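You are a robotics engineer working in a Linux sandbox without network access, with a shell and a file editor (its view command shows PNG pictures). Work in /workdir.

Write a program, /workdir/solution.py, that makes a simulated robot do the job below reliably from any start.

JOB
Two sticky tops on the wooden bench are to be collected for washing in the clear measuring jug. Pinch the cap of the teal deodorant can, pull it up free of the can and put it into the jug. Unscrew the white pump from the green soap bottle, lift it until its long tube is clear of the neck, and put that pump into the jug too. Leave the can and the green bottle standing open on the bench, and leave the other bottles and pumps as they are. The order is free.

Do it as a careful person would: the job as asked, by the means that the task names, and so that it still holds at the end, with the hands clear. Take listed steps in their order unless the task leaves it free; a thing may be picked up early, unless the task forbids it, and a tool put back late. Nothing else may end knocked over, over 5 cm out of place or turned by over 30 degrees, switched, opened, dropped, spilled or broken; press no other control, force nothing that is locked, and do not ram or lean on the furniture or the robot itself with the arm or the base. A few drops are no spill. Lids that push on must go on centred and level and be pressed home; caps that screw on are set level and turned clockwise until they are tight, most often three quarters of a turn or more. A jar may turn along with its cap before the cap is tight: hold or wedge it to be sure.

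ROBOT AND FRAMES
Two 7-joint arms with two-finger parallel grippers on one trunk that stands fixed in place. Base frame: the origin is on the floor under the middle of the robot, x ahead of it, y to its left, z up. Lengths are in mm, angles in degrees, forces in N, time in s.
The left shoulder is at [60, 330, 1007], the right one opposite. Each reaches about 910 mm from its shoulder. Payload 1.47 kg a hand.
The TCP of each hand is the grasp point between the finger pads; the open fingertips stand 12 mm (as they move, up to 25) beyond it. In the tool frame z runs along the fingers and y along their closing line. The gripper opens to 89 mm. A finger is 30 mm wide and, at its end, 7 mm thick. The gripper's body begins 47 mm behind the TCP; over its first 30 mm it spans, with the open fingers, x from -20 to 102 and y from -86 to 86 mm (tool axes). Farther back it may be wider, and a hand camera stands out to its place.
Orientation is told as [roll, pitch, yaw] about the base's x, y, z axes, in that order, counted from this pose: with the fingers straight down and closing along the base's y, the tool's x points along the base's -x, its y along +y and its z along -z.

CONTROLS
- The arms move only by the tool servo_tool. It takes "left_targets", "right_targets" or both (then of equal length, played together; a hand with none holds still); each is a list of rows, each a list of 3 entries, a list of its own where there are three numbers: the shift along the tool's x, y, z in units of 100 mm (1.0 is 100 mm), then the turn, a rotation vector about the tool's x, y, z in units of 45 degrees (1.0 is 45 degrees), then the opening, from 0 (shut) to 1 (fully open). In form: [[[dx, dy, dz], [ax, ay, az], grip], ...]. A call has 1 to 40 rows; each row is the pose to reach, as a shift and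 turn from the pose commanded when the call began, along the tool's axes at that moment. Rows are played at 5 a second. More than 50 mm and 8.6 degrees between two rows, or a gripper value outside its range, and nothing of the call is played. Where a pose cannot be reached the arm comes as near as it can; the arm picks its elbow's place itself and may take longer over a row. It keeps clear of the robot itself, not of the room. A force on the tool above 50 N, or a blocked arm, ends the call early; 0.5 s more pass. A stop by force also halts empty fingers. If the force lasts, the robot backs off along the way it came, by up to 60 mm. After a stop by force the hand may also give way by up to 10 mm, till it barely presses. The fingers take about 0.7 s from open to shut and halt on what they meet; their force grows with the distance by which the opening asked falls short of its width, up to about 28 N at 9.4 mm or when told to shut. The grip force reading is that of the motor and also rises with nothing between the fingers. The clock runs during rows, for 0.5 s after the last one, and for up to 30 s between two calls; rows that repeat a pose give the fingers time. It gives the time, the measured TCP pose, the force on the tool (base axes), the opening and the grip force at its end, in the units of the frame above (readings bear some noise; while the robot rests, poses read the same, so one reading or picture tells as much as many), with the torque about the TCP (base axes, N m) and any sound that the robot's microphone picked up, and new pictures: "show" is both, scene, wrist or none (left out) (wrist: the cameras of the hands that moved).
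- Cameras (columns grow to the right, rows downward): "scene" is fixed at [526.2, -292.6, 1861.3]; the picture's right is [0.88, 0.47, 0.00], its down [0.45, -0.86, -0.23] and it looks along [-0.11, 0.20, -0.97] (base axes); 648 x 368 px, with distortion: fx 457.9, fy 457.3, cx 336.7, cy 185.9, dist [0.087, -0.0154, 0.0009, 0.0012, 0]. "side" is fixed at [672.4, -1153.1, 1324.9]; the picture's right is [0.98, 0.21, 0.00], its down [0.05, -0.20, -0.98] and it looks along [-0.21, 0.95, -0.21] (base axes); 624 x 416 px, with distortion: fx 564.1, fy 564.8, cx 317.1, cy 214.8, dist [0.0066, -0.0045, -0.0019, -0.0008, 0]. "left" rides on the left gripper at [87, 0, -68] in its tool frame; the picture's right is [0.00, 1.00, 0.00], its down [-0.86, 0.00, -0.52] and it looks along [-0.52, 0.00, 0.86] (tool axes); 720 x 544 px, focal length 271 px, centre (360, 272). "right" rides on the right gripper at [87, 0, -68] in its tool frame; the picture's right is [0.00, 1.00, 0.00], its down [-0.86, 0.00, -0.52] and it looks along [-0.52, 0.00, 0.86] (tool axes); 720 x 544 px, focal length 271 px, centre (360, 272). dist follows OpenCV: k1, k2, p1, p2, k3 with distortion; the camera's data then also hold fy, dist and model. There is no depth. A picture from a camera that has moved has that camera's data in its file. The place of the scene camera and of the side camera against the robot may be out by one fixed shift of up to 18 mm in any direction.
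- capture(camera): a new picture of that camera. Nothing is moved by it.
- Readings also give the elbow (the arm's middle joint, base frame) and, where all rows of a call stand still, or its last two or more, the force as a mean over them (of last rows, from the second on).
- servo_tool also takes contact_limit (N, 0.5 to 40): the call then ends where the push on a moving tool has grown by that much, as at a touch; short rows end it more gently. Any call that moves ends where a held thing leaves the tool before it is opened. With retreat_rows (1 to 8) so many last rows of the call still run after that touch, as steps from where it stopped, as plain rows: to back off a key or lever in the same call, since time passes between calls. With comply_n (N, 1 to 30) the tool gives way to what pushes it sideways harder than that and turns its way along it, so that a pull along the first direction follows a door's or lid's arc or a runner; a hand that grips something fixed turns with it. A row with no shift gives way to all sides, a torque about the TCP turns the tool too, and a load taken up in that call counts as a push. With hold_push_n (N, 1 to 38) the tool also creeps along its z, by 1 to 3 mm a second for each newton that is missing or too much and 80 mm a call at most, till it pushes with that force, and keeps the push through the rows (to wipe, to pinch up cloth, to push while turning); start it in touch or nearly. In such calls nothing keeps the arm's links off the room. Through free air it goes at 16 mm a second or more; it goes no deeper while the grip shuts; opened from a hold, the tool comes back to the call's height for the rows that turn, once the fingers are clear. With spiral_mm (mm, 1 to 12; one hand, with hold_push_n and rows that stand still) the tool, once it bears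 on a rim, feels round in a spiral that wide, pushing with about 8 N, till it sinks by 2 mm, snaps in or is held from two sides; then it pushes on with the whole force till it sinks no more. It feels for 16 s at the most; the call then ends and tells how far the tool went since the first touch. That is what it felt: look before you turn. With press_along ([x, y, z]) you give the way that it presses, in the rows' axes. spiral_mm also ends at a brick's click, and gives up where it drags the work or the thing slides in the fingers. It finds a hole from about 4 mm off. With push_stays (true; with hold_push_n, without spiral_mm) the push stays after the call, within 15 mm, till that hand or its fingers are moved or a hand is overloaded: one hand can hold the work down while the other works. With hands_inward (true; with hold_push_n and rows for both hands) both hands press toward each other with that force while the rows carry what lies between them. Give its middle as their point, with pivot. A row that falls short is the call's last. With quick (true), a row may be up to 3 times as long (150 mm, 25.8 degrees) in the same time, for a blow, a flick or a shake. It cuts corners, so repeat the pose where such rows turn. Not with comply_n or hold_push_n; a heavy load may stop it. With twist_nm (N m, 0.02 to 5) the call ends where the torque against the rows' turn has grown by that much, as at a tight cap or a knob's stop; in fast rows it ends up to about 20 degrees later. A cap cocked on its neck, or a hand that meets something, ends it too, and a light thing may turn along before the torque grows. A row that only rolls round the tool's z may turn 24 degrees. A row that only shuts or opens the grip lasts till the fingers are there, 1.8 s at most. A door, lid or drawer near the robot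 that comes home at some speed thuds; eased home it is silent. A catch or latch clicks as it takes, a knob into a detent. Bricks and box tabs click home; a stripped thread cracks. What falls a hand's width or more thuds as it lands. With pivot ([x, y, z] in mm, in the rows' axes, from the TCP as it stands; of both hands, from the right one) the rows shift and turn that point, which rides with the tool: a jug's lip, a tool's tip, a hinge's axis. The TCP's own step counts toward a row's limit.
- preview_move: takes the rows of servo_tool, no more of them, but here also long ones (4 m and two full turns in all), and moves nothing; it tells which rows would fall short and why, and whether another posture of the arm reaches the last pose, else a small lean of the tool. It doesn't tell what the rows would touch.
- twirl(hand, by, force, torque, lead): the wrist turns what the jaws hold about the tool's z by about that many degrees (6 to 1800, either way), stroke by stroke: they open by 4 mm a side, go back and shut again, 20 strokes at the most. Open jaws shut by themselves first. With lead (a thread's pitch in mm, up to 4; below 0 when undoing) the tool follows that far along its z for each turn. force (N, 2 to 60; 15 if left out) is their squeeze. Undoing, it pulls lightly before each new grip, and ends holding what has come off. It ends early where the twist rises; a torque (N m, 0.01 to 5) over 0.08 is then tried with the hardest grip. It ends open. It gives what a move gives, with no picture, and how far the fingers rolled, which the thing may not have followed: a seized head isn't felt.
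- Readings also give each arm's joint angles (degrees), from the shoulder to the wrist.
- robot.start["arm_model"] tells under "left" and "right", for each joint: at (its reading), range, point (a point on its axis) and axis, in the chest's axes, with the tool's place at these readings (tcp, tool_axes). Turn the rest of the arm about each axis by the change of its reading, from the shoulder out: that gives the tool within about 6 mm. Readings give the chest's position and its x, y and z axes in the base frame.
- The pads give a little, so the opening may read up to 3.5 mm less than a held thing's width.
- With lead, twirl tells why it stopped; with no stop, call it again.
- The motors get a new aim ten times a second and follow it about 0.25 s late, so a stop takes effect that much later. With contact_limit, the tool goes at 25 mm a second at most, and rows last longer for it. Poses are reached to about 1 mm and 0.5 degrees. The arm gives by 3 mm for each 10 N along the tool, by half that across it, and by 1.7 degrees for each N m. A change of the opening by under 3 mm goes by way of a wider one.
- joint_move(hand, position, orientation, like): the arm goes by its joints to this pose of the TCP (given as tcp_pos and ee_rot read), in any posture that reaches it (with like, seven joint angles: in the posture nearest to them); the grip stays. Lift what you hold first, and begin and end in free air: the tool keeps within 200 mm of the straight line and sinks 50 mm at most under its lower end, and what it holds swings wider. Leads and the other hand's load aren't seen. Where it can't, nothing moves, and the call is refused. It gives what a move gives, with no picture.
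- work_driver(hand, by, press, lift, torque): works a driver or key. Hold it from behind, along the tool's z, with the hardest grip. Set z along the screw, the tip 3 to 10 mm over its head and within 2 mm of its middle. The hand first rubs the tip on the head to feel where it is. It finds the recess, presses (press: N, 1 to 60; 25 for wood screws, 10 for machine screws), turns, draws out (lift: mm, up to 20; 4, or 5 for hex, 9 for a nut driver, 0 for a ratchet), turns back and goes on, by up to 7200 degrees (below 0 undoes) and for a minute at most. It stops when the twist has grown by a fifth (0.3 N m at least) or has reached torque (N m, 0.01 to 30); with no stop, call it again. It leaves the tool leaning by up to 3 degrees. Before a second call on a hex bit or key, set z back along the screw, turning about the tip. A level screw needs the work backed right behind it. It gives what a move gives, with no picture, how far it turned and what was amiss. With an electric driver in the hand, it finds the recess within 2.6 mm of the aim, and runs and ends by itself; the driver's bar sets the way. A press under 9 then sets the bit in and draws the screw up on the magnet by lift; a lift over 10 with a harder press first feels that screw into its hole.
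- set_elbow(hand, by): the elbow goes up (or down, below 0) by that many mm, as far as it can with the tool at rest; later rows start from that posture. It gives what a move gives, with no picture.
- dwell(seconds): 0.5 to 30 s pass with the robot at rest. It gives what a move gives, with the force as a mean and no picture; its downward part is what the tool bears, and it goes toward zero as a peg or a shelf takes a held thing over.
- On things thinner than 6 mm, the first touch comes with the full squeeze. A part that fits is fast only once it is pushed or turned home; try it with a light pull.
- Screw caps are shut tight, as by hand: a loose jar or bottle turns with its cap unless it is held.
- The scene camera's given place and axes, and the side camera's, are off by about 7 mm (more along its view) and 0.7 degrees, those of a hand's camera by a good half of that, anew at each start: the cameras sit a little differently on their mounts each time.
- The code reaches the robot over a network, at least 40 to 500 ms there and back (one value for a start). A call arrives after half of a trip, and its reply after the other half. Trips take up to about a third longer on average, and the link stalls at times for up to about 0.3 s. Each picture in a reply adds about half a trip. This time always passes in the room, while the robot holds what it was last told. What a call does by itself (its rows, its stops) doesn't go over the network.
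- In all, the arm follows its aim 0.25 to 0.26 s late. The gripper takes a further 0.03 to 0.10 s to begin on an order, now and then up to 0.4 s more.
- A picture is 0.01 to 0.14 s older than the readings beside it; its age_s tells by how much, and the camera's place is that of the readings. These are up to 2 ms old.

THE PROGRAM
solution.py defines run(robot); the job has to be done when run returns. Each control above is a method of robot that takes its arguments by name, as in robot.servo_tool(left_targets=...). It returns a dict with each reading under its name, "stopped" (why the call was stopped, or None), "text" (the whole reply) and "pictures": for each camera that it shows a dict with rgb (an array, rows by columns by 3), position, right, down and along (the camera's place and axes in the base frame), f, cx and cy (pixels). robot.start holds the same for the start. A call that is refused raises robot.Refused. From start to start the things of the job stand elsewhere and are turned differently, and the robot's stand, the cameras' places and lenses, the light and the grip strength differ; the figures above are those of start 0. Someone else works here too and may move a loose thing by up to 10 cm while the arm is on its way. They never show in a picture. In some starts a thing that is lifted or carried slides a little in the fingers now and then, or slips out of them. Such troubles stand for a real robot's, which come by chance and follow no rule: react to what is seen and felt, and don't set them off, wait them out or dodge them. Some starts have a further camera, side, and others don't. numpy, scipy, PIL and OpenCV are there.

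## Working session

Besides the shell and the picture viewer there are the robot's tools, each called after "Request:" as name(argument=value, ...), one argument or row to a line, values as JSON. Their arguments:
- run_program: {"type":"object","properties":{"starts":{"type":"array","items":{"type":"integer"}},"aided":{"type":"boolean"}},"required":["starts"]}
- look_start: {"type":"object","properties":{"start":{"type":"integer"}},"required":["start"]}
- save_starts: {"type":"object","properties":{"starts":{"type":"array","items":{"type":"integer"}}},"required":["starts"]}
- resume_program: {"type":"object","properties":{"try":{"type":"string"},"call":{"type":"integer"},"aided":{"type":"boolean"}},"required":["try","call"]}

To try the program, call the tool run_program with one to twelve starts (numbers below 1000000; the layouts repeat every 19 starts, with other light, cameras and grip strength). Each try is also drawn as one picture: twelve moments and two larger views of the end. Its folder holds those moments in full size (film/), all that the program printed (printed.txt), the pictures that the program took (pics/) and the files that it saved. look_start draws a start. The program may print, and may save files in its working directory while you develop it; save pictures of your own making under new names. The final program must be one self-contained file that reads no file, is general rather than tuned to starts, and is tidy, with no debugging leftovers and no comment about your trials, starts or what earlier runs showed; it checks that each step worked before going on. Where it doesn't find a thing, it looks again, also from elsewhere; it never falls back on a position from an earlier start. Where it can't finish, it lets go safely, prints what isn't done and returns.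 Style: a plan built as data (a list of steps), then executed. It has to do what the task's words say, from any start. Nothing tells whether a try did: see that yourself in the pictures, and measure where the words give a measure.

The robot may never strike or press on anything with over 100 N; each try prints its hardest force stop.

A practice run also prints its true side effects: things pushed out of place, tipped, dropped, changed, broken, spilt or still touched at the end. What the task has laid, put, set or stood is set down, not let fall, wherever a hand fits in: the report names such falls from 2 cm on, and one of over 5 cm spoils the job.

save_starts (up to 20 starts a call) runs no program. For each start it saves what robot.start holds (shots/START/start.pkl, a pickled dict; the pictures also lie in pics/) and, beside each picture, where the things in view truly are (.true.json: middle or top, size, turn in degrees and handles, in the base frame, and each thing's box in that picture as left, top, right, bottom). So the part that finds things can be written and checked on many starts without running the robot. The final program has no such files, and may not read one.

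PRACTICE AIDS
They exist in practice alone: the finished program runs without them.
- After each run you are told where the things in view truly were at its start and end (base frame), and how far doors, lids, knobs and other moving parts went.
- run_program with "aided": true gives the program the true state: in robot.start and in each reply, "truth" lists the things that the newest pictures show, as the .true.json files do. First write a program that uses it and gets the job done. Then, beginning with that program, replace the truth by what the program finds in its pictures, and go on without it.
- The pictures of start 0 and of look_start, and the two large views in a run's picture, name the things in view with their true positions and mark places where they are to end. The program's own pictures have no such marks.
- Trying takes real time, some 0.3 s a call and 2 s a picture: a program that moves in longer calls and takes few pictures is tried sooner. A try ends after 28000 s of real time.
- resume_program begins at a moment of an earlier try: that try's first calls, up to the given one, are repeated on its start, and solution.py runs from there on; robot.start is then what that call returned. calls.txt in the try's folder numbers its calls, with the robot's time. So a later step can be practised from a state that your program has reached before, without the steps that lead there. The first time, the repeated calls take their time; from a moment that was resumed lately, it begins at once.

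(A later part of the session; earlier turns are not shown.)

Request:
run_program(
  starts=[9,10,11,12,13,14,15,16,18,1000,2001,3002],
  aided=true,
)

```text
start 9: the program ran to its end; ended at 241 s after 130 calls; force stops 0; side effects: none; picture: runs/009_start9/film.png
truly, at the start (base frame, mm): deodorant can middle [522.0, -141.0, 927.0], turned -136.0 degrees; lid middle [522.0, -141.0, 994.0], turned -136.0 degrees; measuring jug middle [387.0, -136.0, 922.0], turned 93.0 degrees; soap bottle middle [500.0, 180.0, 906.0], turned 90.0 degrees; soap pump middle [500.0, 180.0, 915.0], turned 90.0 degrees; soap pump head middle [500.0, 187.0, 990.0], slid to -0.0 (shut 0.0, open 12.0)
truly, at the end (base frame, mm): deodorant can middle [521.0, -141.0, 927.0], turned -136.0 degrees; lid middle [374.0, -135.0, 875.0], turned -136.0 degrees; measuring jug middle [387.0, -136.0, 922.0], turned 93.0 degrees; soap bottle middle [501.0, 180.0, 906.0], turned 90.0 degrees; soap pump middle [387.0, -173.0, 907.0], turned 88.0 degrees; soap pump head middle [385.0, -132.0, 970.0], slid to -0.0 (shut 0.0, open 12.0)
truly, parts that move: soap pump head slides from 0 (shut) to 12 (open) mm: -0 at the start, -0 to -0 on the way, -0 at the end; pump sleeve turns from 0 (shut) to 360 (open) degrees: 0 at the start, 0 to 0 on the way, 0 at the end; pump sleeve turns from 0 (shut) to 360 (open) degrees: 0 at the start, 0 to 0 on the way, 0 at the end; pump sleeve turns from 0 (shut) to 360 (open) degrees: -0 at the start, -0 to -0 on the way, -0 at the end; pump sleeve turns from 0 (shut) to 360 (open) degrees: 0 at the start, 0 to 0 on the way, 0 at the end; pump sleeve turns from 0 (shut) to 360 (open) degrees: 0 at the start, 0 to 0 on the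 way, 0 at the end; pump sleeve turns from 0 (shut) to 360 (open) degrees: 0 at the start, 0 to 0 on the way, 0 at the end; pump sleeve turns from 0 (shut) to 360 (open) degrees: 0 at the start, 0 to 0 on the way, 0 at the end
{'cap': 'in the jug', 'pump': 'in the jug'}

start 10: the program ran to its end; ended at 213 s after 127 calls; force stops 0; side effects: none; picture: runs/009_start10/film.png
truly, at the start (base frame, mm): deodorant can middle [484.0, -159.0, 927.0], turned -91.0 degrees; lid middle [484.0, -159.0, 994.0], turned -91.0 degrees; measuring jug middle [503.0, 26.0, 922.0], turned 7.0 degrees; soap bottle middle [500.0, 180.0, 906.0], turned 90.0 degrees; soap pump middle [500.0, 180.0, 915.0], turned 90.0 degrees; soap pump head middle [500.0, 187.0, 990.0], slid to -0.0 (shut 0.0, open 12.0)
truly, at the end (base frame, mm): deodorant can middle [484.0, -158.0, 927.0], turned -91.0 degrees; lid middle [489.0, 47.0, 875.0], turned -112.0 degrees; measuring jug middle [503.0, 26.0, 922.0], turned 7.0 degrees; soap bottle middle [501.0, 181.0, 906.0], turned 91.0 degrees; soap pump middle [489.0, 2.0, 907.0], turned 93.0 degrees
truly, parts that move: soap pump head slides from 0 (shut) to 12 (open) mm: -0 at the start, -0 to -0 on the way, -0 at the end; pump sleeve turns from 0 (shut) to 360 (open) degrees: 0 at the start, 0 to 0 on the way, 0 at the end; cleaning cupboard drawer slides from 0 (shut) to 575 (open) mm: 0 at the start, 0 to 0 on the way, 0 at the end
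{'cap': 'in the jug', 'pump': 'in the jug'}

start 11: the program ran to its end; ended at 146 s after 89 calls; force stops 0; side effects: none; picture: runs/009_start11/film.png
truly, at the start (base frame, mm): deodorant can middle [605.0, -179.0, 927.0], turned 43.0 degrees; lid middle [605.0, -179.0, 994.0], turned 43.0 degrees; measuring jug middle [457.0, 53.0, 922.0], turned -155.0 degrees; soap bottle middle [500.0, 230.0, 906.0], turned 90.0 degrees; soap pump middle [500.0, 230.0, 915.0], turned 90.0 degrees; soap pump head middle [500.0, 237.0, 990.0], slid to -0.0 (shut 0.0, open 12.0)
truly, at the end (base frame, mm): deodorant can middle [604.0, -179.0, 927.0], turned 44.0 degrees; lid middle [458.0, 76.0, 875.0], turned 57.0 degrees; measuring jug middle [457.0, 53.0, 922.0], turned -155.0 degrees; soap bottle middle [500.0, 230.0, 906.0], turned 90.0 degrees; soap pump middle [500.0, 230.0, 915.0], turned 90.0 degrees; soap pump head middle [500.0, 237.0, 990.0], slid to -0.0 (shut 0.0, open 12.0); bottle cap middle [760.0, 410.0, 1048.0], turned -100.0 degrees
truly, parts that move: soap pump head slides from 0 (shut) to 12 (open) mm: -0 at the start, -0 to -0 on the way, -0 at the end; second drawer chest drawer slides from 0 (shut) to 575 (open) mm: 0 at the start, 0 to 0 on the way, 0 at the end; pump sleeve turns from 0 (shut) to 360 (open) degrees: -0 at the start, -0 to -0 on the way, -0 at the end
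Setback: the right hand was stopped on its way (fell short).
Setback: the right hand was stopped on its way (fell short).
Setback: the right hand was stopped on its way (fell short).
Setback: the right hand was stopped on its way (fell short).
{'cap': 'in the jug', 'pump': 'on'}

start 12: the program ran to its end; ended at 231 s after 127 calls; force stops 0; side effects: none; picture: runs/009_start12/film.png
truly, at the start (base frame, mm): deodorant can middle [479.0, -315.0, 927.0], turned 106.0 degrees; lid middle [479.0, -315.0, 994.0], turned 106.0 degrees; measuring jug middle [487.0, 58.0, 922.0], turned -120.0 degrees; soap bottle middle [500.0, 230.0, 906.0], turned 90.0 degrees; soap pump middle [500.0, 230.0, 915.0], turned 90.0 degrees; soap pump head middle [500.0, 237.0, 990.0], slid to -0.0 (shut 0.0, open 12.0)
truly, at the end (base frame, mm): deodorant can middle [477.0, -315.0, 927.0], turned 107.0 degrees; lid middle [492.0, 94.0, 875.0], turned 98.0 degrees; measuring jug middle [487.0, 58.0, 922.0], turned -120.0 degrees; soap bottle middle [500.0, 229.0, 906.0], turned 89.0 degrees; soap pump middle [496.0, 65.0, 896.0], turned -98.0 degrees; bottle cap middle [760.0, 410.0, 1048.0], turned -100.0 degrees
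truly, parts that move: soap pump head slides from 0 (shut) to 12 (open) mm: -0 at the start, -0 to -0 on the way, -0 at the end; second drawer chest drawer slides from 0 (shut) to 575 (open) mm: 0 at the start, 0 to 0 on the way, 0 at the end; pump sleeve turns from 0 (shut) to 360 (open) degrees: 0 at the start, 0 to 0 on the way, 0 at the end; pump sleeve turns from 0 (shut) to 360 (open) degrees: 0 at the start, 0 to 0 on the way, 0 at the end; pump sleeve turns from 0 (shut) to 360 (open) degrees: -0 at the start, -0 to -0 on the way, -0 at the end; pump sleeve turns from 0 (shut) to 360 (open) degrees: 0 at the start, 0 to 0 on the way, 0 at the end
Setback: the right hand was stopped on its way (fell short).
{'cap': 'in the jug', 'pump': 'in the jug'}

start 13: the program ran to its end; ended at 226 s after 125 calls; force stops 0; side effects: none; picture: runs/009_start13/film.png
truly, at the start (base frame, mm): deodorant can middle [420.0, -392.0, 927.0], turned 55.0 degrees; lid middle [420.0, -392.0, 994.0], turned 55.0 degrees; measuring jug middle [477.0, 5.0, 922.0], turned -65.0 degrees; soap bottle middle [500.0, 180.0, 906.0], turned 90.0 degrees; soap pump middle [500.0, 180.0, 915.0], turned 90.0 degrees; soap pump head middle [500.0, 187.0, 990.0], slid to -0.0 (shut 0.0, open 12.0)
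truly, at the end (base frame, mm): deodorant can middle [420.0, -392.0, 927.0], turned 55.0 degrees; lid middle [472.0, 41.0, 875.0], turned 48.0 degrees; measuring jug middle [477.0, 5.0, 922.0], turned -65.0 degrees; soap bottle middle [500.0, 180.0, 906.0], turned 91.0 degrees; soap pump middle [474.0, -4.0, 907.0], turned 95.0 degrees
truly, parts that move: soap pump head slides from 0 (shut) to 12 (open) mm: -0 at the start, -0 to -0 on the way, -0 at the end; second drawer chest drawer slides from 0 (shut) to 575 (open) mm: 0 at the start, 0 to 0 on the way, 0 at the end; pump sleeve turns from 0 (shut) to 360 (open) degrees: 0 at the start, 0 to 0 on the way, 0 at the end; pump sleeve turns from 0 (shut) to 360 (open) degrees: -0 at the start, -0 to -0 on the way, -0 at the end; pump sleeve turns from 0 (shut) to 360 (open) degrees: 0 at the start, 0 to 0 on the way, 0 at the end
{'cap': 'in the jug', 'pump': 'in the jug'}

start 14: the program ran to its end; ended at 221 s after 130 calls; force stops 0; side effects: none; picture: runs/009_start14/film.png
truly, at the start (base frame, mm): deodorant can middle [582.0, -186.0, 927.0], turned 29.0 degrees; lid middle [582.0, -186.0, 994.0], turned 29.0 degrees; measuring jug middle [414.0, -8.0, 922.0], turned 121.0 degrees; soap bottle middle [500.0, 180.0, 906.0], turned 90.0 degrees; soap pump middle [500.0, 180.0, 915.0], turned 90.0 degrees; soap pump head middle [500.0, 187.0, 990.0], slid to -0.0 (shut 0.0, open 12.0)
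truly, at the end (base frame, mm): deodorant can middle [579.0, -186.0, 927.0], turned 30.0 degrees; lid middle [436.0, -23.0, 878.0], turned 43.0 degrees; measuring jug middle [414.0, -8.0, 922.0], turned 121.0 degrees; soap bottle middle [501.0, 181.0, 906.0], turned 91.0 degrees; soap pump middle [399.0, -20.0, 907.0], turned 0.0 degrees
truly, parts that move: soap pump head slides from 0 (shut) to 12 (open) mm: -0 at the start, -0 to -0 on the way, -0 at the end; pump sleeve turns from 0 (shut) to 360 (open) degrees: 0 at the start, 0 to 0 on the way, 0 at the end
{'cap': 'in the jug', 'pump': 'in the jug'}

start 15: the program ran to its end; ended at 230 s after 129 calls; force stops 0; side effects: none; picture: runs/009_start15/film.png
truly, at the start (base frame, mm): deodorant can middle [550.0, -366.0, 927.0], turned 7.0 degrees; lid middle [550.0, -366.0, 994.0], turned 7.0 degrees; measuring jug middle [398.0, -50.0, 922.0], turned 171.0 degrees; soap bottle middle [500.0, 180.0, 906.0], turned 90.0 degrees; soap pump middle [500.0, 180.0, 915.0], turned 90.0 degrees; soap pump head middle [500.0, 187.0, 990.0], slid to -0.0 (shut 0.0, open 12.0); soap bottle middle [670.0, 80.0, 906.0], turned -90.0 degrees
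truly, at the end (base frame, mm): deodorant can middle [551.0, -365.0, 927.0], turned 7.0 degrees; lid middle [402.0, -63.0, 878.0], turned 6.0 degrees; measuring jug middle [398.0, -50.0, 922.0], turned 171.0 degrees; soap bottle middle [501.0, 177.0, 906.0], turned 90.0 degrees; soap pump middle [419.0, -50.0, 897.0], turned 52.0 degrees
truly, parts that move: soap pump head slides from 0 (shut) to 12 (open) mm: -0 at the start, -0 to -0 on the way, -0 at the end; pump sleeve turns from 0 (shut) to 360 (open) degrees: 0 at the start, 0 to 0 on the way, 0 at the end
{'cap': 'in the jug', 'pump': 'in the jug'}

start 16: the program ran to its end; ended at 212 s after 132 calls; force stops 0; side effects: none; picture: runs/009_start16/film.png
truly, at the start (base frame, mm): deodorant can middle [479.0, -197.0, 927.0], turned -155.0 degrees; lid middle [479.0, -197.0, 994.0], turned -155.0 degrees; measuring jug middle [398.0, 39.0, 922.0], turned 8.0 degrees; soap bottle middle [500.0, 230.0, 906.0], turned 90.0 degrees; soap pump middle [500.0, 230.0, 915.0], turned 90.0 degrees; soap pump head middle [500.0, 237.0, 990.0], slid to -0.0 (shut 0.0, open 12.0)
truly, at the end (base frame, mm): deodorant can middle [478.0, -197.0, 927.0], turned -155.0 degrees; lid middle [385.0, 51.0, 875.0], turned -169.0 degrees; measuring jug middle [398.0, 39.0, 922.0], turned 8.0 degrees; soap bottle middle [500.0, 230.0, 906.0], turned 89.0 degrees; soap pump middle [387.0, 15.0, 907.0], turned 92.0 degrees; bottle cap middle [760.0, 410.0, 1048.0], turned -100.0 degrees
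truly, parts that move: soap pump head slides from 0 (shut) to 12 (open) mm: -0 at the start, -0 to -0 on the way, -0 at the end; second drawer chest drawer slides from 0 (shut) to 575 (open) mm: 0 at the start, 0 to 0 on the way, 0 at the end; pump sleeve turns from 0 (shut) to 360 (open) degrees: 0 at the start, 0 to 0 on the way, 0 at the end; cleaning cupboard drawer slides from 0 (shut) to 575 (open) mm: 0 at the start, 0 to 0 on the way, 0 at the end; pump sleeve turns from 0 (shut) to 360 (open) degrees: -0 at the start, -0 to -0 on the way, -0 at the end; pump sleeve turns from 0 (shut) to 360 (open) degrees: 0 at the start, 0 to 0 on the way, 0 at the end; pump sleeve turns from 0 (shut) to 360 (open) degrees: 0 at the start, 0 to 0 on the way, 0 at the end; pump sleeve turns from 0 (shut) to 360 (open) degrees: 0 at the start, 0 to 0 on the way, 0 at the end
{'cap': 'in the jug', 'pump': 'in the jug'}

start 18: the program ran to its end; ended at 228 s after 124 calls; force stops 0; side effects: none; picture: runs/009_start18/film.png
truly, at the start (base frame, mm): deodorant can middle [454.0, -263.0, 927.0], turned -78.0 degrees; lid middle [454.0, -263.0, 994.0], turned -78.0 degrees; measuring jug middle [501.0, -154.0, 922.0], turned 3.0 degrees; soap bottle middle [500.0, 130.0, 906.0], turned 90.0 degrees; soap pump middle [500.0, 130.0, 915.0], turned 90.0 degrees; soap pump head middle [500.0, 137.0, 990.0], slid to -0.0 (shut 0.0, open 12.0)
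truly, at the end (base frame, mm): deodorant can middle [454.0, -262.0, 927.0], turned -77.0 degrees; lid middle [486.0, -134.0, 875.0], turned -94.0 degrees; measuring jug middle [501.0, -154.0, 922.0], turned 3.0 degrees; soap bottle middle [500.0, 132.0, 906.0], turned 92.0 degrees; soap pump middle [485.0, -177.0, 907.0], turned 96.0 degrees
truly, parts that move: soap pump head slides from 0 (shut) to 12 (open) mm: -0 at the start, -0 to -0 on the way, -0 at the end; pump sleeve turns from 0 (shut) to 360 (open) degrees: -0 at the start, -0 to -0 on the way, 0 at the end; cleaning cupboard drawer slides from 0 (shut) to 575 (open) mm: 0 at the start, 0 to 0 on the way, 0 at the end
{'cap': 'in the jug', 'pump': 'in the jug'}

start 1000: the program ran to its end; ended at 133 s after 87 calls; force stops 0; side effects: none; picture: runs/009_start1000/film.png
truly, at the start (base frame, mm): deodorant can middle [479.0, -315.0, 927.0], turned 106.0 degrees; lid middle [479.0, -315.0, 994.0], turned 106.0 degrees; measuring jug middle [487.0, 58.0, 922.0], turned -120.0 degrees; soap bottle middle [500.0, 230.0, 906.0], turned 90.0 degrees; soap pump middle [500.0, 230.0, 915.0], turned 90.0 degrees; soap pump head middle [500.0, 237.0, 990.0], slid to -0.0 (shut 0.0, open 12.0)
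truly, at the end (base frame, mm): deodorant can middle [476.0, -314.0, 927.0], turned 107.0 degrees; lid middle [492.0, 93.0, 875.0], turned 96.0 degrees; measuring jug middle [487.0, 58.0, 922.0], turned -120.0 degrees; soap bottle middle [500.0, 230.0, 906.0], turned 90.0 degrees; soap pump middle [500.0, 230.0, 915.0], turned 90.0 degrees; soap pump head middle [500.0, 237.0, 990.0], slid to -0.0 (shut 0.0, open 12.0); bottle cap middle [760.0, 410.0, 1048.0], turned -100.0 degrees
truly, parts that move: soap pump head slides from 0 (shut) to 12 (open) mm: -0 at the start, -0 to -0 on the way, -0 at the end; second drawer chest drawer slides from 0 (shut) to 575 (open) mm: 0 at the start, 0 to 0 on the way, 0 at the end; pump sleeve turns from 0 (shut) to 360 (open) degrees: 0 at the start, 0 to 0 on the way, 0 at the end; pump sleeve turns from 0 (shut) to 360 (open) degrees: -0 at the start, -0 to -0 on the way, -0 at the end; pump sleeve turns from 0 (shut) to 360 (open) degrees: 0 at the start, 0 to 0 on the way, -0 at the end
Setback: the right hand was stopped on its way (fell short).
Setback: the right hand was stopped on its way (fell short).
Setback: the right hand was stopped on its way (fell short).
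Setback: the right hand was stopped on its way (fell short).
{'cap': 'in the jug', 'pump': 'on'}

start 2001: the program ran to its end; ended at 183 s after 89 calls; force stops 0; side effects: none; picture: runs/009_start2001/film.png
truly, at the start (base frame, mm): deodorant can middle [510.0, -109.0, 927.0], turned 72.0 degrees; lid middle [510.0, -109.0, 994.0], turned 72.0 degrees; measuring jug middle [443.0, 51.0, 922.0], turned 93.0 degrees; soap bottle middle [550.0, 180.0, 906.0], turned 90.0 degrees; soap pump middle [550.0, 180.0, 915.0], turned 90.0 degrees; soap pump head middle [550.0, 187.0, 990.0], slid to -0.0 (shut 0.0, open 12.0)
truly, at the end (base frame, mm): deodorant can middle [508.0, -108.0, 927.0], turned 72.0 degrees; lid middle [430.0, 53.0, 875.0], turned 94.0 degrees; measuring jug middle [443.0, 51.0, 922.0], turned 93.0 degrees; soap bottle middle [581.0, 211.0, 906.0], turned 90.0 degrees; soap pump middle [581.0, 211.0, 915.0], turned 90.0 degrees; soap pump head middle [581.0, 218.0, 990.0], slid to -0.0 (shut 0.0, open 12.0)
truly, parts that move: soap pump head slides from 0 (shut) to 12 (open) mm: -0 at the start, -0 to -0 on the way, -0 at the end; top drawer chest drawer slides from 0 (shut) to 575 (open) mm: 0 at the start, 0 to 0 on the way, 0 at the end; pump sleeve turns from 0 (shut) to 360 (open) degrees: 0 at the start, 0 to 0 on the way, -0 at the end; cleaning cupboard drawer slides from 0 (shut) to 575 (open) mm: 0 at the start, 0 to 0 on the way, 0 at the end
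Setback: the bottle stands elsewhere now.
Setback: the bottle stands elsewhere now.
Setback: the bottle stands elsewhere now.
Setback: the bottle stands elsewhere now.
{'cap': 'in the jug', 'pump': 'on'}

start 3002: the program ran to its end; ended at 205 s after 129 calls; force stops 0; side effects: none; picture: runs/009_start3002/film.png
truly, at the start (base frame, mm): deodorant can middle [655.0, -259.0, 927.0], turned 15.0 degrees; lid middle [655.0, -259.0, 994.0], turned 15.0 degrees; measuring jug middle [412.0, -52.0, 922.0], turned 73.0 degrees; soap bottle middle [500.0, 130.0, 906.0], turned 90.0 degrees; soap pump middle [500.0, 130.0, 915.0], turned 90.0 degrees; soap pump head middle [500.0, 137.0, 990.0], slid to -0.0 (shut 0.0, open 12.0)
truly, at the end (base frame, mm): deodorant can middle [656.0, -259.0, 927.0], turned 15.0 degrees; lid middle [418.0, -80.0, 878.0], turned 48.0 degrees; measuring jug middle [412.0, -52.0, 922.0], turned 73.0 degrees; soap bottle middle [500.0, 129.0, 906.0], turned 89.0 degrees; soap pump middle [406.0, -59.0, 903.0], turned 88.0 degrees
truly, parts that move: soap pump head slides from 0 (shut) to 12 (open) mm: -0 at the start, -0 to -0 on the way, -0 at the end; pump sleeve turns from 0 (shut) to 360 (open) degrees: -0 at the start, -0 to -0 on the way, 0 at the end
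{'cap': 'in the jug', 'pump': 'in the jug'}
```

```bash
cd /workdir && ls && wc -l src/* && cat src/a_geom.py src/b_rig.py
```

```text
__pycache__
exp.py
kin.py
lg.sh
lib0.py
mk.sh
ov.py
pics
pv.py
runs
rv.py
sheet.py
shots
solution.py
src
start0
tplan.py
tsight.py
tviews.py
v
  227 src/a_geom.py
   99 src/b_rig.py
  225 src/c_sight.py
  181 src/d_plan.py
  428 src/e_job.py
   57 src/z_dev.py
 1217 total
"""Collect the deodorant cap and the soap pump in the measuring jug.

One hand holds the can or the bottle on the bench from the side while the other takes
the top off and lowers it into the jug. Things are found with the two hand cameras, and
every hold is chosen with a sphere model of the arms. Lengths in mm, angles in degrees.
"""
from collections import namedtuple

import cv2
import numpy as np
from scipy.spatial.transform import Rotation

HANDS = ("left", "right")
OTHER = {"left": "right", "right": "left"}
SIDE = {"left": 1.0, "right": -1.0}
UP = np.array([0.0, 0.0, 1.0])
FULL_OPEN = 89.0

# Sizes of the things; heights are in the base frame.
BENCH = 850.0
CLUTTER_TOP = BENCH + 34
JUG_RIM, JUG_FLOOR, JUG_RADIUS, JUG_FOOT_RADIUS = BENCH + 145, BENCH + 4, 58.0, 49.0
CAP_BOTTOM, CAP_TOP, CAN_RADIUS = BENCH + 123, BENCH + 166, 24.0
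BOTTLE_SHOULDER, BOTTLE_NECK, BOTTLE_RADIUS = BENCH + 76, BENCH + 111, 29.0
PUMP_TOP, COLLAR_WIDTH, NOZZLE_REACH = BENCH + 147, 32.0, 45.0
COLLAR_GRIP = BENCH + 125
TUBE_BELOW_TCP = 118.0
THREAD_LEAD = 4.0

Pose = namedtuple("Pose", "p R")


class Setback(Exception):
    """A step did not give what it should have."""


# ---------------------------------------------------------------- geometry

TOOL_DOWN = np.diag([-1.0, 1.0, -1.0])


def heading(angle):
    """Level unit vector at this angle from the base's x."""
    a = np.radians(angle)
    return np.array([np.cos(a), np.sin(a), 0.0])


def bearing(vector):
    return np.degrees(np.arctan2(vector[1], vector[0]))


def wrap(angle):
    return (angle + 180.0) % 360.0 - 180.0


def at(xy, z):
    return np.array([xy[0], xy[1], z], float)


def apart(a, b):
    return float(np.hypot(a[0] - b[0], a[1] - b[1]))


def turn(axis, angle):
    """Rotation matrix about a unit axis."""
    x, y, z = axis
    k = np.array([[0, -z, y], [z, 0, -x], [-y, x, 0]])
    a = np.radians(angle)
    return np.eye(3) + np.sin(a) * k + (1 - np.cos(a)) * (k @ k)


def turn_between(first, second):
    """Rotation vector from one orientation to another, in the axes of the first."""
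    return Rotation.from_matrix(first.T @ second).as_rotvec(degrees=True)


def facing(azimuth, dip, roll=0.0):
    """Tool axes with the fingers toward azimuth and dip below level; roll 0 is camera on top."""
    d = np.radians(dip)
    z = heading(azimuth) * np.cos(d) - UP * np.sin(d)
    x = heading(azimuth) * np.sin(d) + UP * np.cos(d)
    return np.column_stack([x, np.cross(z, x), z]) @ turn(UP, roll)


def shifted(pose, shift):
    return Pose(pose.p + shift, pose.R)


def between(first, second, share):
    spin = Rotation.from_rotvec(share * turn_between(first.R, second.R), degrees=True)
    return Pose(first.p + share * (second.p - first.p), first.R @ spin.as_matrix())


def steps_between(first, second, length, angle):
    return int(max(1, np.ceil(np.linalg.norm(second.p - first.p) / length),
                   np.ceil(np.linalg.norm(turn_between(first.R, second.R)) / angle)))


# ---------------------------------------------------------------- model of the robot

def carried(spheres, pose):
    """Spheres (x, y, z, radius) given in the tool's axes, in the base frame."""
    spheres = np.array(spheres, float)
    spheres[:, :3] = spheres[:, :3] @ pose.R.T + pose.p
    return spheres


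def in_tool(spheres, pose):
    return carried(spheres, Pose(-pose.R.T @ pose.p, pose.R.T))


def hand_spheres(pose, width):
    """Spheres that cover fingers, linkage, body, camera and wrist."""
    tip = 25 - 13 * (width / FULL_OPEN) ** 3
    rows = [(0, 0, -70, 25), (0, 0, -132, 44), (0, 0, -165, 50), (0, 0, -203, 45), (0, 0, -240, 48),
            (-35, 0, -95, 23), (95, 0, -83, 22), (74, 0, -102, 11), (56, 0, -118, 11)]
    for s in (-1, 1):
        rows += [(x, s * (width / 2 + 5), tip - back, 9) for x in (-7, 7) for back in (8, 22, 36)]
        rows += [(0, s * (width / 2 + 8), tip - 48, 14), (0, s * (width * 0.41 + 26), tip - 62, 14),
                 (0, s * (width * 0.32 + 44), tip - 76, 15), (0, s * 50, -76, 15),
                 (0, s * 28, -70, 25), (0, s * 16, -100, 37)]
    return carried(rows, pose)


def chain(points, radius, count):
    """Spheres along a broken line."""
    share = np.linspace(0, 1, count)[:, None]
    centres = np.vstack([a + share * (b - a) for a, b in zip(points, points[1:])])
    return np.column_stack([centres, np.full(len(centres), radius)])


def sphere_gap(first, second):
    distance = np.linalg.norm(first[:, None, :3] - second[None, :, :3], axis=2)
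    return float((distance - first[:, None, 3] - second[None, :, 3]).min())


def post_gap(spheres, posts):
    """Least room between spheres and upright cylinders (x, y, radius, top)."""
    if not len(posts):
        return np.inf
    posts = np.asarray(posts, float)
    out = np.linalg.norm(spheres[:, None, :2] - posts[None, :, :2], axis=2) - posts[:, 2]
    above = spheres[:, None, 2] - posts[:, 3]
    distance = np.where((out > 0) & (above > 0), np.hypot(out, above), np.maximum(out, above))
    return float((distance - spheres[:, None, 3]).min())


def lowest(spheres):
    return float((spheres[:, 2] - spheres[:, 3]).min())


class Arm:
    """Kinematics of one arm, from the model that the robot gives at the start."""
    LIMIT_MARGIN = 6.0
    LEAST_ELBOW_BEND = 36.0

    def __init__(self, model, chest, chest_axes):
        axes = np.array(chest_axes, float)
        self.zero = np.array(model["at"], float)
        self.low, self.high = (np.array(model["range"], float) + [self.LIMIT_MARGIN, -self.LIMIT_MARGIN]).T
        self.low[3] = self.LEAST_ELBOW_BEND
        self.points = np.array(model["point"]) @ axes + chest
        self.axes = np.array(model["axis"]) @ axes
        self.axes /= np.linalg.norm(self.axes, axis=1)[:, None]
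        self.tool = Pose(np.array(model["tcp"]) @ axes + chest, (np.array(model["tool_axes"]) @ axes).T)
        self.shoulder = self.points[0]

    def forward(self, q):
        """Tool pose, joint points and joint axes at the joint angles q."""
        rot, shift = np.eye(3), np.zeros(3)
        points, axes = np.empty((7, 3)), np.empty((7, 3))
        for i in range(7):
            points[i], axes[i] = rot @ self.points[i] + shift, rot @ self.axes[i]
            rot = rot @ turn(self.axes[i], q[i] - self.zero[i])
            shift = points[i] - rot @ self.points[i]
        return Pose(rot @ self.tool.p + shift, rot @ self.tool.R), points, axes

    def solve(self, pose, q):
        """Joint angles near q that give the pose, or None."""
        q = np.array(q, float)
        for _ in range(35):
            now, points, axes = self.forward(q)
            error = np.r_[(pose.p - now.p) / 300, np.radians(now.R @ turn_between(now.R, pose.R))]
            if np.linalg.norm(error) < 2e-3:
                return q
            jacobian = np.vstack([np.cross(axes, now.p - points).T / 300, axes.T])
            step = np.degrees(jacobian.T @ np.linalg.solve(jacobian @ jacobian.T + 1e-3 * np.eye(6), error))
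            q = np.clip(q + step * min(1.0, 25 / np.abs(step).max()), self.low, self.high)
        return None

    def follow(self, q, poses):
        """Joint angles along straight lines through the poses, or None where the arm can't follow."""
        track = [np.array(q, float)]
        last = self.forward(q)[0]
        for pose in poses:
            count = steps_between(last, pose, 60, 20)
            for k in range(1, count + 1):
                q = self.solve(between(last, pose, k / count), track[-1])
                if q is None or np.abs(q - track[-1]).max() > 40:
                    return None
                track.append(q)
            last = pose
        return track

    def postures(self, pose):
        """Elbow-up joint angles for the pose, one for each way of bending the wrist."""
        wrist = pose.p - 247 * pose.R[:, 2]
        swing = self.axes[0][2] * bearing(wrist - self.shoulder)
        level = abs(pose.R[2, 2]) < 0.5
        wrists = ([(-100, 90, 140), (100, 90, -140), (0, -40, 0)] if level
                  else [(0, 70, 0), (0, 70, 120), (0, 70, -120)])
        found = []
        for seed in wrists:
            q = self.solve(pose, [swing, 25, 0, 100, *seed])
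            if q is not None and all(np.abs(q - known).max() > 30 for known in found):
                found.append(q)
        return found

    def link_spheres(self, q):
        _, points, axes = self.forward(q)
        elbow, wrist = points[3], points[5]
        bend = wrist + axes[4] * np.dot(elbow - wrist, axes[4])
        return np.vstack([chain([points[0], elbow], 62, 6), chain([bend, wrist], 56, 8), [[*wrist, 66]]])

    def spheres(self, q, width):
        return np.vstack([hand_spheres(self.forward(q)[0], width), self.link_spheres(q)])


# ---------------------------------------------------------------- moving the robot

class Rig:
    """The robot with its latest readings and the poses last commanded."""

    def __init__(self, robot):
        self.robot = robot
        self.reading = dict(robot.start)
        self.arms = {hand: Arm(robot.start["arm_model"][hand], np.array(robot.start["chest position"]),
                               robot.start["chest axes"]) for hand in HANDS}
        self.aim = {hand: self.pose(hand) for hand in HANDS}
        self.opening = {hand: FULL_OPEN for hand in HANDS}

    def call(self, control, **arguments):
        try:
            reply = getattr(self.robot, control)(**arguments)
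        except self.robot.Refused as refusal:
            raise Setback(f"{control} was refused ({refusal})") from None
        self.reading.update(reply)
        return reply

    def pose(self, hand):
        rot = Rotation.from_euler("xyz", self.reading[f"{hand}_ee_rot"], degrees=True).as_matrix()
        return Pose(np.array(self.reading[f"{hand}_tcp_pos"], float), rot @ TOOL_DOWN)

    def joints(self, hand):
        return np.array(self.reading[f"{hand}_joint angles"], float)

    def width(self, hand):
        return float(self.reading[f"{hand}_grip_width"])

    def force(self, hand):
        return np.array(self.reading[f"{hand}_contact_force"], float)

    def spheres(self, hand):
        return np.vstack([hand_spheres(self.pose(hand), self.width(hand)),
                          self.arms[hand].link_spheres(self.joints(hand))])

    def grips(self, hand, width, slack=5.0):
        return self.opening[hand] == 0 and abs(self.width(hand) - width) < slack

    def play(self, hand, poses, **options):
        """Play poses as rows; True if the hand got to the last one."""
        for first in range(0, len(poses), 40):
            start, part = self.aim[hand], poses[first:first + 40]
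            rows = [[(start.R.T @ (pose.p - start.p) / 100).tolist(),
                     (turn_between(start.R, pose.R) / 45).tolist(), self.opening[hand] / FULL_OPEN]
                    for pose in part]
            reply = self.call("servo_tool", **{f"{hand}_targets": rows}, **options)
            now = self.pose(hand)
            if reply["stopped"] or steps_between(now, part[-1], 7, 4) > 1:
                self.aim[hand] = now
                return False
            self.aim[hand] = part[-1]
        return True

    def move(self, hand, *goals, pace=30.0, rest=0, **options):
        """Straight lines through the goals, pace mm a row, then rest rows standing still."""
        poses, last = [], self.aim[hand]
        for goal in goals:
            count = steps_between(last, goal, pace, 7.5)
            poses += [between(last, goal, k / count) for k in range(1, count + 1)]
            last = goal
        return self.play(hand, poses + [last] * rest, **options)

    def reach(self, hand, *goals, **options):
        if not self.move(hand, *goals, **options):
            raise Setback(f"the {hand} hand was stopped on its way ({self.reading['stopped'] or 'fell short'})")

    def shift(self, hand, shift, **options):
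        return self.move(hand, shifted(self.aim[hand], shift), **options)

    def roll(self, hand, angle, rise=0.0, pace=20.0, rest=0):
        """Roll about the tool's z, anticlockwise as seen from behind the hand."""
        start, count = self.aim[hand], int(max(1, np.ceil(abs(angle) / pace)))
        poses = [Pose(start.p + UP * rise * k / count, start.R @ turn(UP, -angle * k / count))
                 for k in range(1, count + 1)]
        return self.play(hand, poses + poses[-1:] * rest)

    def grip(self, hand, opening):
        self.opening[hand] = float(opening)
        self.play(hand, [self.aim[hand]] * 4)

    def swing(self, hand, pose, q, tries=4):
        """Go by the joints to the pose, in the posture q; the robot's search for a way may take several goes."""
        angles = Rotation.from_matrix(pose.R @ TOOL_DOWN).as_euler("xyz", degrees=True)
        try:
            reply = self.call("joint_move", hand=hand, position=pose.p.tolist(), orientation=angles.tolist(),
                              like=[float(a) for a in q])
        except Setback:
            if tries == 1:
                raise
            self.shift(hand, 15 * UP)
            return self.swing(hand, pose, q, tries - 1)
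        if reply["stopped"] or steps_between(self.pose(hand), pose, 7, 4) > 1:
            self.aim[hand] = self.pose(hand)
            raise Setback(f"the {hand} arm did not get to its new posture ({reply['stopped']})")
        self.aim[hand] = pose
```

```bash
cd /workdir && cat src/c_sight.py
```

```text
# ---------------------------------------------------------------- finding things in pictures

Spot = namedtuple("Spot", "xy angle")
# An outline has two sides, each from foot to top (radius, height), and arcs of level circles. An arc lies on the
# near or the far side of the axis, and its way (outward, upward) leads out of the colour.
Shape = namedtuple("Shape", "colour ground foot top arcs least_score reach")
Arc = namedtuple("Arc", "radius height near way count")
BOTTLE_SIDES = (BOTTLE_RADIUS - 0.8, BENCH + 6), (BOTTLE_RADIUS - 0.8, BOTTLE_SHOULDER + 2)
BOTTLE_FOOT = Arc(BOTTLE_RADIUS - 2, BENCH + 3, True, (1, -0.7), 10)
SHAPES = {
    "can": Shape("teal", "open", (CAN_RADIUS, CAP_BOTTOM + 3), (CAN_RADIUS - 0.5, CAP_TOP - 2),
                 [Arc(CAN_RADIUS - 0.5, CAP_TOP - 2, False, (1, 0.7), 18)], 0.55, 900),
    "bottle": Shape("green", "open", *BOTTLE_SIDES, [BOTTLE_FOOT, Arc(16.3, BOTTLE_NECK - 12, True, (-0.6, 1), 10)], 0.55, 800),
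    "jug": Shape("clear", "bench", (JUG_FOOT_RADIUS, BENCH), (JUG_RADIUS, JUG_RIM),
                 [Arc(JUG_RADIUS, JUG_RIM, False, (1, 0.7), 18), Arc(JUG_FOOT_RADIUS, BENCH, True, (1, -0.7), 10)], 0.45, 740),
    "blue bottle": Shape("blue", "open", *BOTTLE_SIDES,
                         [BOTTLE_FOOT, Arc(BOTTLE_RADIUS - 3, BOTTLE_SHOULDER + 7, False, (1, 0.7), 12)], 0.45, 850),
}
# A pointer sticks out of a round body; marks lie on it and gaps in the free space next to it (reach, height).
Pointer = namedtuple("Pointer", "colour ground body marks gaps")
POINTERS = {
    "jug": Pointer("clear", "bench", [(JUG_FOOT_RADIUS + 2, BENCH), (JUG_RADIUS + 2, JUG_RIM)],
                   [(reach, JUG_RIM - 13) for reach in (68, 76, 84, 92)] + [(-63, JUG_RIM - 1), (-66, JUG_RIM - 1)]
                   + [(96, JUG_RIM - depth) for depth in range(25, 115, 14)],
                   [(122, JUG_RIM - depth) for depth in (0, 20, 40)]),
    "bottle": Pointer("white", "open", [(19, BOTTLE_NECK - 14), (19, BOTTLE_NECK + 5), (12, PUMP_TOP)],
                      [(reach, PUMP_TOP - 3) for reach in range(20, 42, 3)], [(56, PUMP_TOP - 3), (62, PUMP_TOP - 3)]),
}
DIRECTIONS = np.arange(-180.0, 180.0, 3.0)
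WORK_AREA = ((300.0, 840.0), (-540.0, 400.0))
BENCH_TOP_AREA = ((340.0, -700.0), (950.0, 600.0))


def ramp(values, low, high):
    return np.clip((values - low) / (high - low), 0, 1).astype(np.float32)


def grid(x_range, y_range, pitch):
    x, y = np.meshgrid(np.arange(x_range[0], x_range[1] + 0.1, pitch), np.arange(y_range[0], y_range[1] + 0.1, pitch))
    return np.column_stack([x.ravel(), y.ravel()])


def grid_around(xy, reach, pitch):
    return grid((xy[0] - reach, xy[0] + reach), (xy[1] - reach, xy[1] + reach), pitch)


class View:
    """A hand camera's picture as maps of colour from 0 to 1, and of where the robot isn't in the way."""

    def __init__(self, picture, camera_shift, robot_spheres):
        self.position = np.array(picture["position"], float) + camera_shift
        self.axes = np.array([picture["right"], picture["down"], picture["along"]], float)
        self.focal, self.centre = float(picture["f"]), np.array([picture["cx"], picture["cy"]], float) - 0.5
        self.rgb = cv2.GaussianBlur(np.asarray(picture["rgb"], np.float32), (0, 0), 0.8)
        self.maps = {"open": self.unhidden(robot_spheres)}
        spots = self.on_level(self.coarse_pixels(), BENCH)[..., :2]
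        on_bench = ((spots > BENCH_TOP_AREA[0]) & (spots < BENCH_TOP_AREA[1])).all(axis=-1)
        self.maps["bench"] = self.maps["open"] * cv2.resize(on_bench.astype(np.float32), self.rgb.shape[1::-1])
        self.maps.update(self.colours())

    def rays(self, pixels):
        flat = (np.asarray(pixels, float) - self.centre) / self.focal
        rays = np.concatenate([flat, np.ones_like(flat[..., :1])], axis=-1) @ self.axes
        return rays / np.linalg.norm(rays, axis=-1, keepdims=True)

    def on_level(self, pixels, height):
        rays = self.rays(pixels)
        return self.position + rays * ((height - self.position[2]) / np.minimum(rays[..., 2:], -1e-3))

    def project(self, points):
        local = (points - self.position) @ self.axes.T
        return self.centre + self.focal * local[..., :2] / np.maximum(local[..., 2:], 1e-3)

    def coarse_pixels(self):
        rows, columns = self.rgb.shape[:2]
        return np.stack(np.meshgrid(np.arange(0, columns, 4), np.arange(0, rows, 4)), axis=-1) + 1.5

    def unhidden(self, spheres):
        toward = spheres[:, :3] - self.position
        distance = np.linalg.norm(toward, axis=1)
        outside = distance > spheres[:, 3] + 12
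        edge = np.sqrt(distance[outside] ** 2 - spheres[outside, 3] ** 2)
        hidden = (self.rays(self.coarse_pixels()) @ toward[outside].T > edge).any(axis=-1)
        return cv2.resize((~hidden).astype(np.float32), self.rgb.shape[1::-1])

    def colours(self):
        total = self.rgb.sum(axis=2) + 12
        red, green, blue = np.moveaxis(self.rgb, 2, 0) / total
        warmth = red - blue
        bench = self.maps["bench"][::4, ::4] > 0.5
        bench = bench if bench.any() else np.ones_like(bench)
        wood = max(float(np.percentile(warmth[::4, ::4][bench], 70)), 0.08)
        light = float(np.median(total[::4, ::4][bench]))
        plain = 1 - ramp(np.maximum(green - (red + blue) / 2, blue - red - 0.04), 0.04, 0.09)
        pale = ramp(warmth / wood, 0.85, 0.3) * plain
        teal = ramp(np.minimum(green, blue) - red, 0.03, 0.15) * ramp(green - blue, -0.12, -0.06)
        return {
            "teal": teal,
            "green": ramp(green - np.maximum(red, blue), -0.01, 0.07) * ramp(blue - red, 0.2, 0.12),
            "blue": ramp(blue - np.maximum(red, green), 0.03, 0.12),
            "clear": np.maximum(pale * ramp(total / light, 0.3, 0.55), ramp(np.minimum(green, blue) - red, 0, 0.02)),
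            "white": ramp(warmth / wood, 0.55, 0.25) * plain * ramp(total / light, 0.7, 1.1),
            "wood": ramp(warmth / wood, 0.3, 0.6) * plain,
            "light": np.log(total + 18),
        }

    def sample(self, name, points):
        """Values of a map where the points appear; 0 outside the picture."""
        pixels = np.clip(self.project(points), -5, 5000).astype(np.float32)
        flat = pixels.reshape(-1, pixels.shape[-2], 2)
        return cv2.remap(self.maps[name], flat[..., 0], flat[..., 1], cv2.INTER_LINEAR).reshape(pixels.shape[:-1])


def outline(view, shape, centres, grow):
    """Points on the outline of the shape, grown by so many mm, at each of the centres, and their shares of it."""
    toward = view.position[:2] - centres
    distance = np.linalg.norm(toward, axis=1)[:, None] + 1e-6
    flare = (shape.top[0] - shape.foot[0]) / (shape.top[1] - shape.foot[1])
    graze = np.arccos(np.clip((shape.foot[0] + flare * (view.position[2] - shape.foot[1])) / distance, -1, 1))
    side = np.linspace(shape.foot, shape.top, 10)[1:-1] + [grow, 0]
    slant = np.sin(graze) * distance / np.hypot(distance, view.position[2] - shape.top[1])
    angles, profile = [graze * np.repeat([1, -1], 8)], [side, side]
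    lengths = [slant * np.full(16, (shape.top[1] - shape.foot[1]) / 8)]
    for arc in shape.arcs:
        middle, half = (0, graze) if arc.near else (np.pi, np.pi - graze)
        angles.append(middle + half * np.linspace(-0.92, 0.92, arc.count))
        profile.append(np.tile(np.array([arc.radius, arc.height]) + grow * np.array(arc.way), (arc.count, 1)))
        lengths.append(half * np.full(arc.count, 2 * arc.radius / arc.count))
    angles, lengths = np.hstack(angles) + np.arctan2(toward[:, 1:], toward[:, :1]), np.hstack(lengths)
    radius, height = np.vstack(profile).T
    points = np.stack([centres[:, :1] + radius * np.cos(angles), centres[:, 1:] + radius * np.sin(angles),
                       np.broadcast_to(height, angles.shape)], axis=-1)
    return points, lengths / np.maximum(lengths.sum(axis=1, keepdims=True), 5 * shape.top[0])


def outline_fit(view, shape, centres, band):
    """How sharply the colour ends at the outline, summed over its visible share, and that share."""
    (inner, shares), (outer, _) = outline(view, shape, centres, -band), outline(view, shape, centres, band)
    seen = shares * view.sample("open", inner) * view.sample(shape.ground, outer)
    step = view.sample(shape.colour, inner) - view.sample(shape.colour, outer)
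    return (step * seen).sum(axis=1), seen.sum(axis=1)


def joint_fit(views, shape, centres, band):
    fits = [outline_fit(view, shape, centres, band) for view in views]
    return sum(fit for fit, _ in fits) / (sum(seen for _, seen in fits) + 0.2)


def rings(xy, *sizes):
    """Points on level circles (radius, height) round an upright axis."""
    return np.array([at(xy, z) + radius * heading(a) for radius, z in sizes for a in range(0, 360, 15)])


def covers(view, body, points):
    """Which of the points appear within the outline of the body's points."""
    hull = cv2.convexHull(np.clip(view.project(body), -5000, 5000).astype(np.float32))
    inside = [cv2.pointPolygonTest(hull, (float(u), float(v)), False) >= 0
              for u, v in view.project(points).reshape(-1, 2)]
    return np.reshape(inside, points.shape[:-1])


def pointing(views, pointer, xy):
    """For each of the DIRECTIONS, how well the pointer shows there beside its body, and not in the space round it."""
    score = np.zeros(len(DIRECTIONS))
    headings = np.array([heading(a) for a in DIRECTIONS])
    for marks, weight in ((pointer.marks, 1.0), (pointer.gaps, -0.5)):
        reach, height = np.array(marks, float).T
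        points = at(xy, 0) + reach[:, None] * headings[:, None] + height[:, None] * UP
        for view in views:
            seen = view.sample(pointer.ground, points) * ~covers(view, rings(xy, *pointer.body), points)
            score += weight * ((view.sample(pointer.colour, points) - (0.45 if weight > 0 else 0)) * seen).mean(axis=1)
    return sum(np.roll(score, k) for k in (-1, 0, 1))


def locate(name, views, last=None):
    """Where the thing stands, searched all over the bench or round its last place; None if it isn't seen."""
    shape = SHAPES[name]
    centres = grid(*WORK_AREA, 7.0) if last is None else grid_around(last.xy, 150.0, 5.0)
    centres = centres[np.linalg.norm(centres, axis=1) < shape.reach]
    score = joint_fit(views, shape, centres, 7.0)
    if last is not None:
        score += 0.2 * (np.linalg.norm(centres - last.xy, axis=1) < 12)
    if score.max() < shape.least_score:
        return None
    rough = centres[np.argmax(score)]

    def clearness(view):
        fit, seen = outline_fit(view, shape, grid_around(rough, 9.0, 3.0), 5.0)
        return max(fit.max(), 0) * seen.mean() / np.linalg.norm(at(rough, shape.top[1]) - view.position)

    best = max(views, key=clearness)
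    band = max(1.5, 1.3 * np.linalg.norm(at(rough, shape.top[1]) - best.position) / best.focal)
    centres = grid_around(rough, 14.0, 0.7)
    return centres[np.argmax(sum(outline_fit(best, shape, centres, k * band)[0] for k in (1, 2.5)))]


def in_sight(name, views, spot):
    return max(outline_fit(view, SHAPES[name], spot.xy[None], 7.0)[1][0] for view in views) > 0.35


def cap_in_jug(views, jug):
    """Where the cap lies in the jug, or None if no teal of its size shows there."""
    floor = grid_around(jug.xy, 54.0, 3.0)
    points = np.column_stack([floor, np.full(len(floor), JUG_FLOOR + 24)])[np.linalg.norm(floor - jug.xy, axis=1) < 54]
    teal = max((view.sample("teal", points) * view.sample("open", points) for view in views), key=np.sum)
    return teal @ points[:, :2] / teal.sum() if 9 * teal.sum() > 600 else None


def camera_offset(view, pose, width):
    """How far a hand camera sits from its given place, in tool axes, from the outline of the open fingers."""
    y = width / 2
    edges = [((-12, y, 11.5), (12, y, 11.5), (0, -0.86, 0.5), 10), ((14.5, y + 1, 11.5), (14.5, y + 5, 11.5), (0.3, 0, 0.95), 6),
             ((14.5, y + 6.5, 9), (14.5, y + 6.5, -6), (0, 1, 0), 6), ((-14.5, y, 7), (-14.5, y, -18), (-0.7, -0.7, 0), 8)]
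    points = np.vstack([np.linspace(a, b, count) * [1, s, 1] for s in (-1, 1) for a, b, _, count in edges])
    outward = np.vstack([np.tile(out, (count, 1)) * [1, s, 1] for s in (-1, 1) for _, _, out, count in edges])
    offset = np.zeros(3)
    for reach, pitch, band in ((16.0, 1.5, 2.0), (2.0, 0.25, 0.7)):
        steps = np.arange(-reach, reach + 0.01, pitch)
        offsets = offset + np.stack(np.meshgrid(steps, steps, steps), axis=-1).reshape(-1, 3)
        outside, inside = (view.sample("light", (points + s * band * outward - offsets[:, None]) @ pose.R.T + pose.p)
                           for s in (1, -1))
        contrast = np.clip(outside - inside, -0.5, 0.5).mean(axis=1)
        offset = offsets[np.argmax(contrast)]
    return offset if contrast.max() > 0.25 else np.zeros(3)
```

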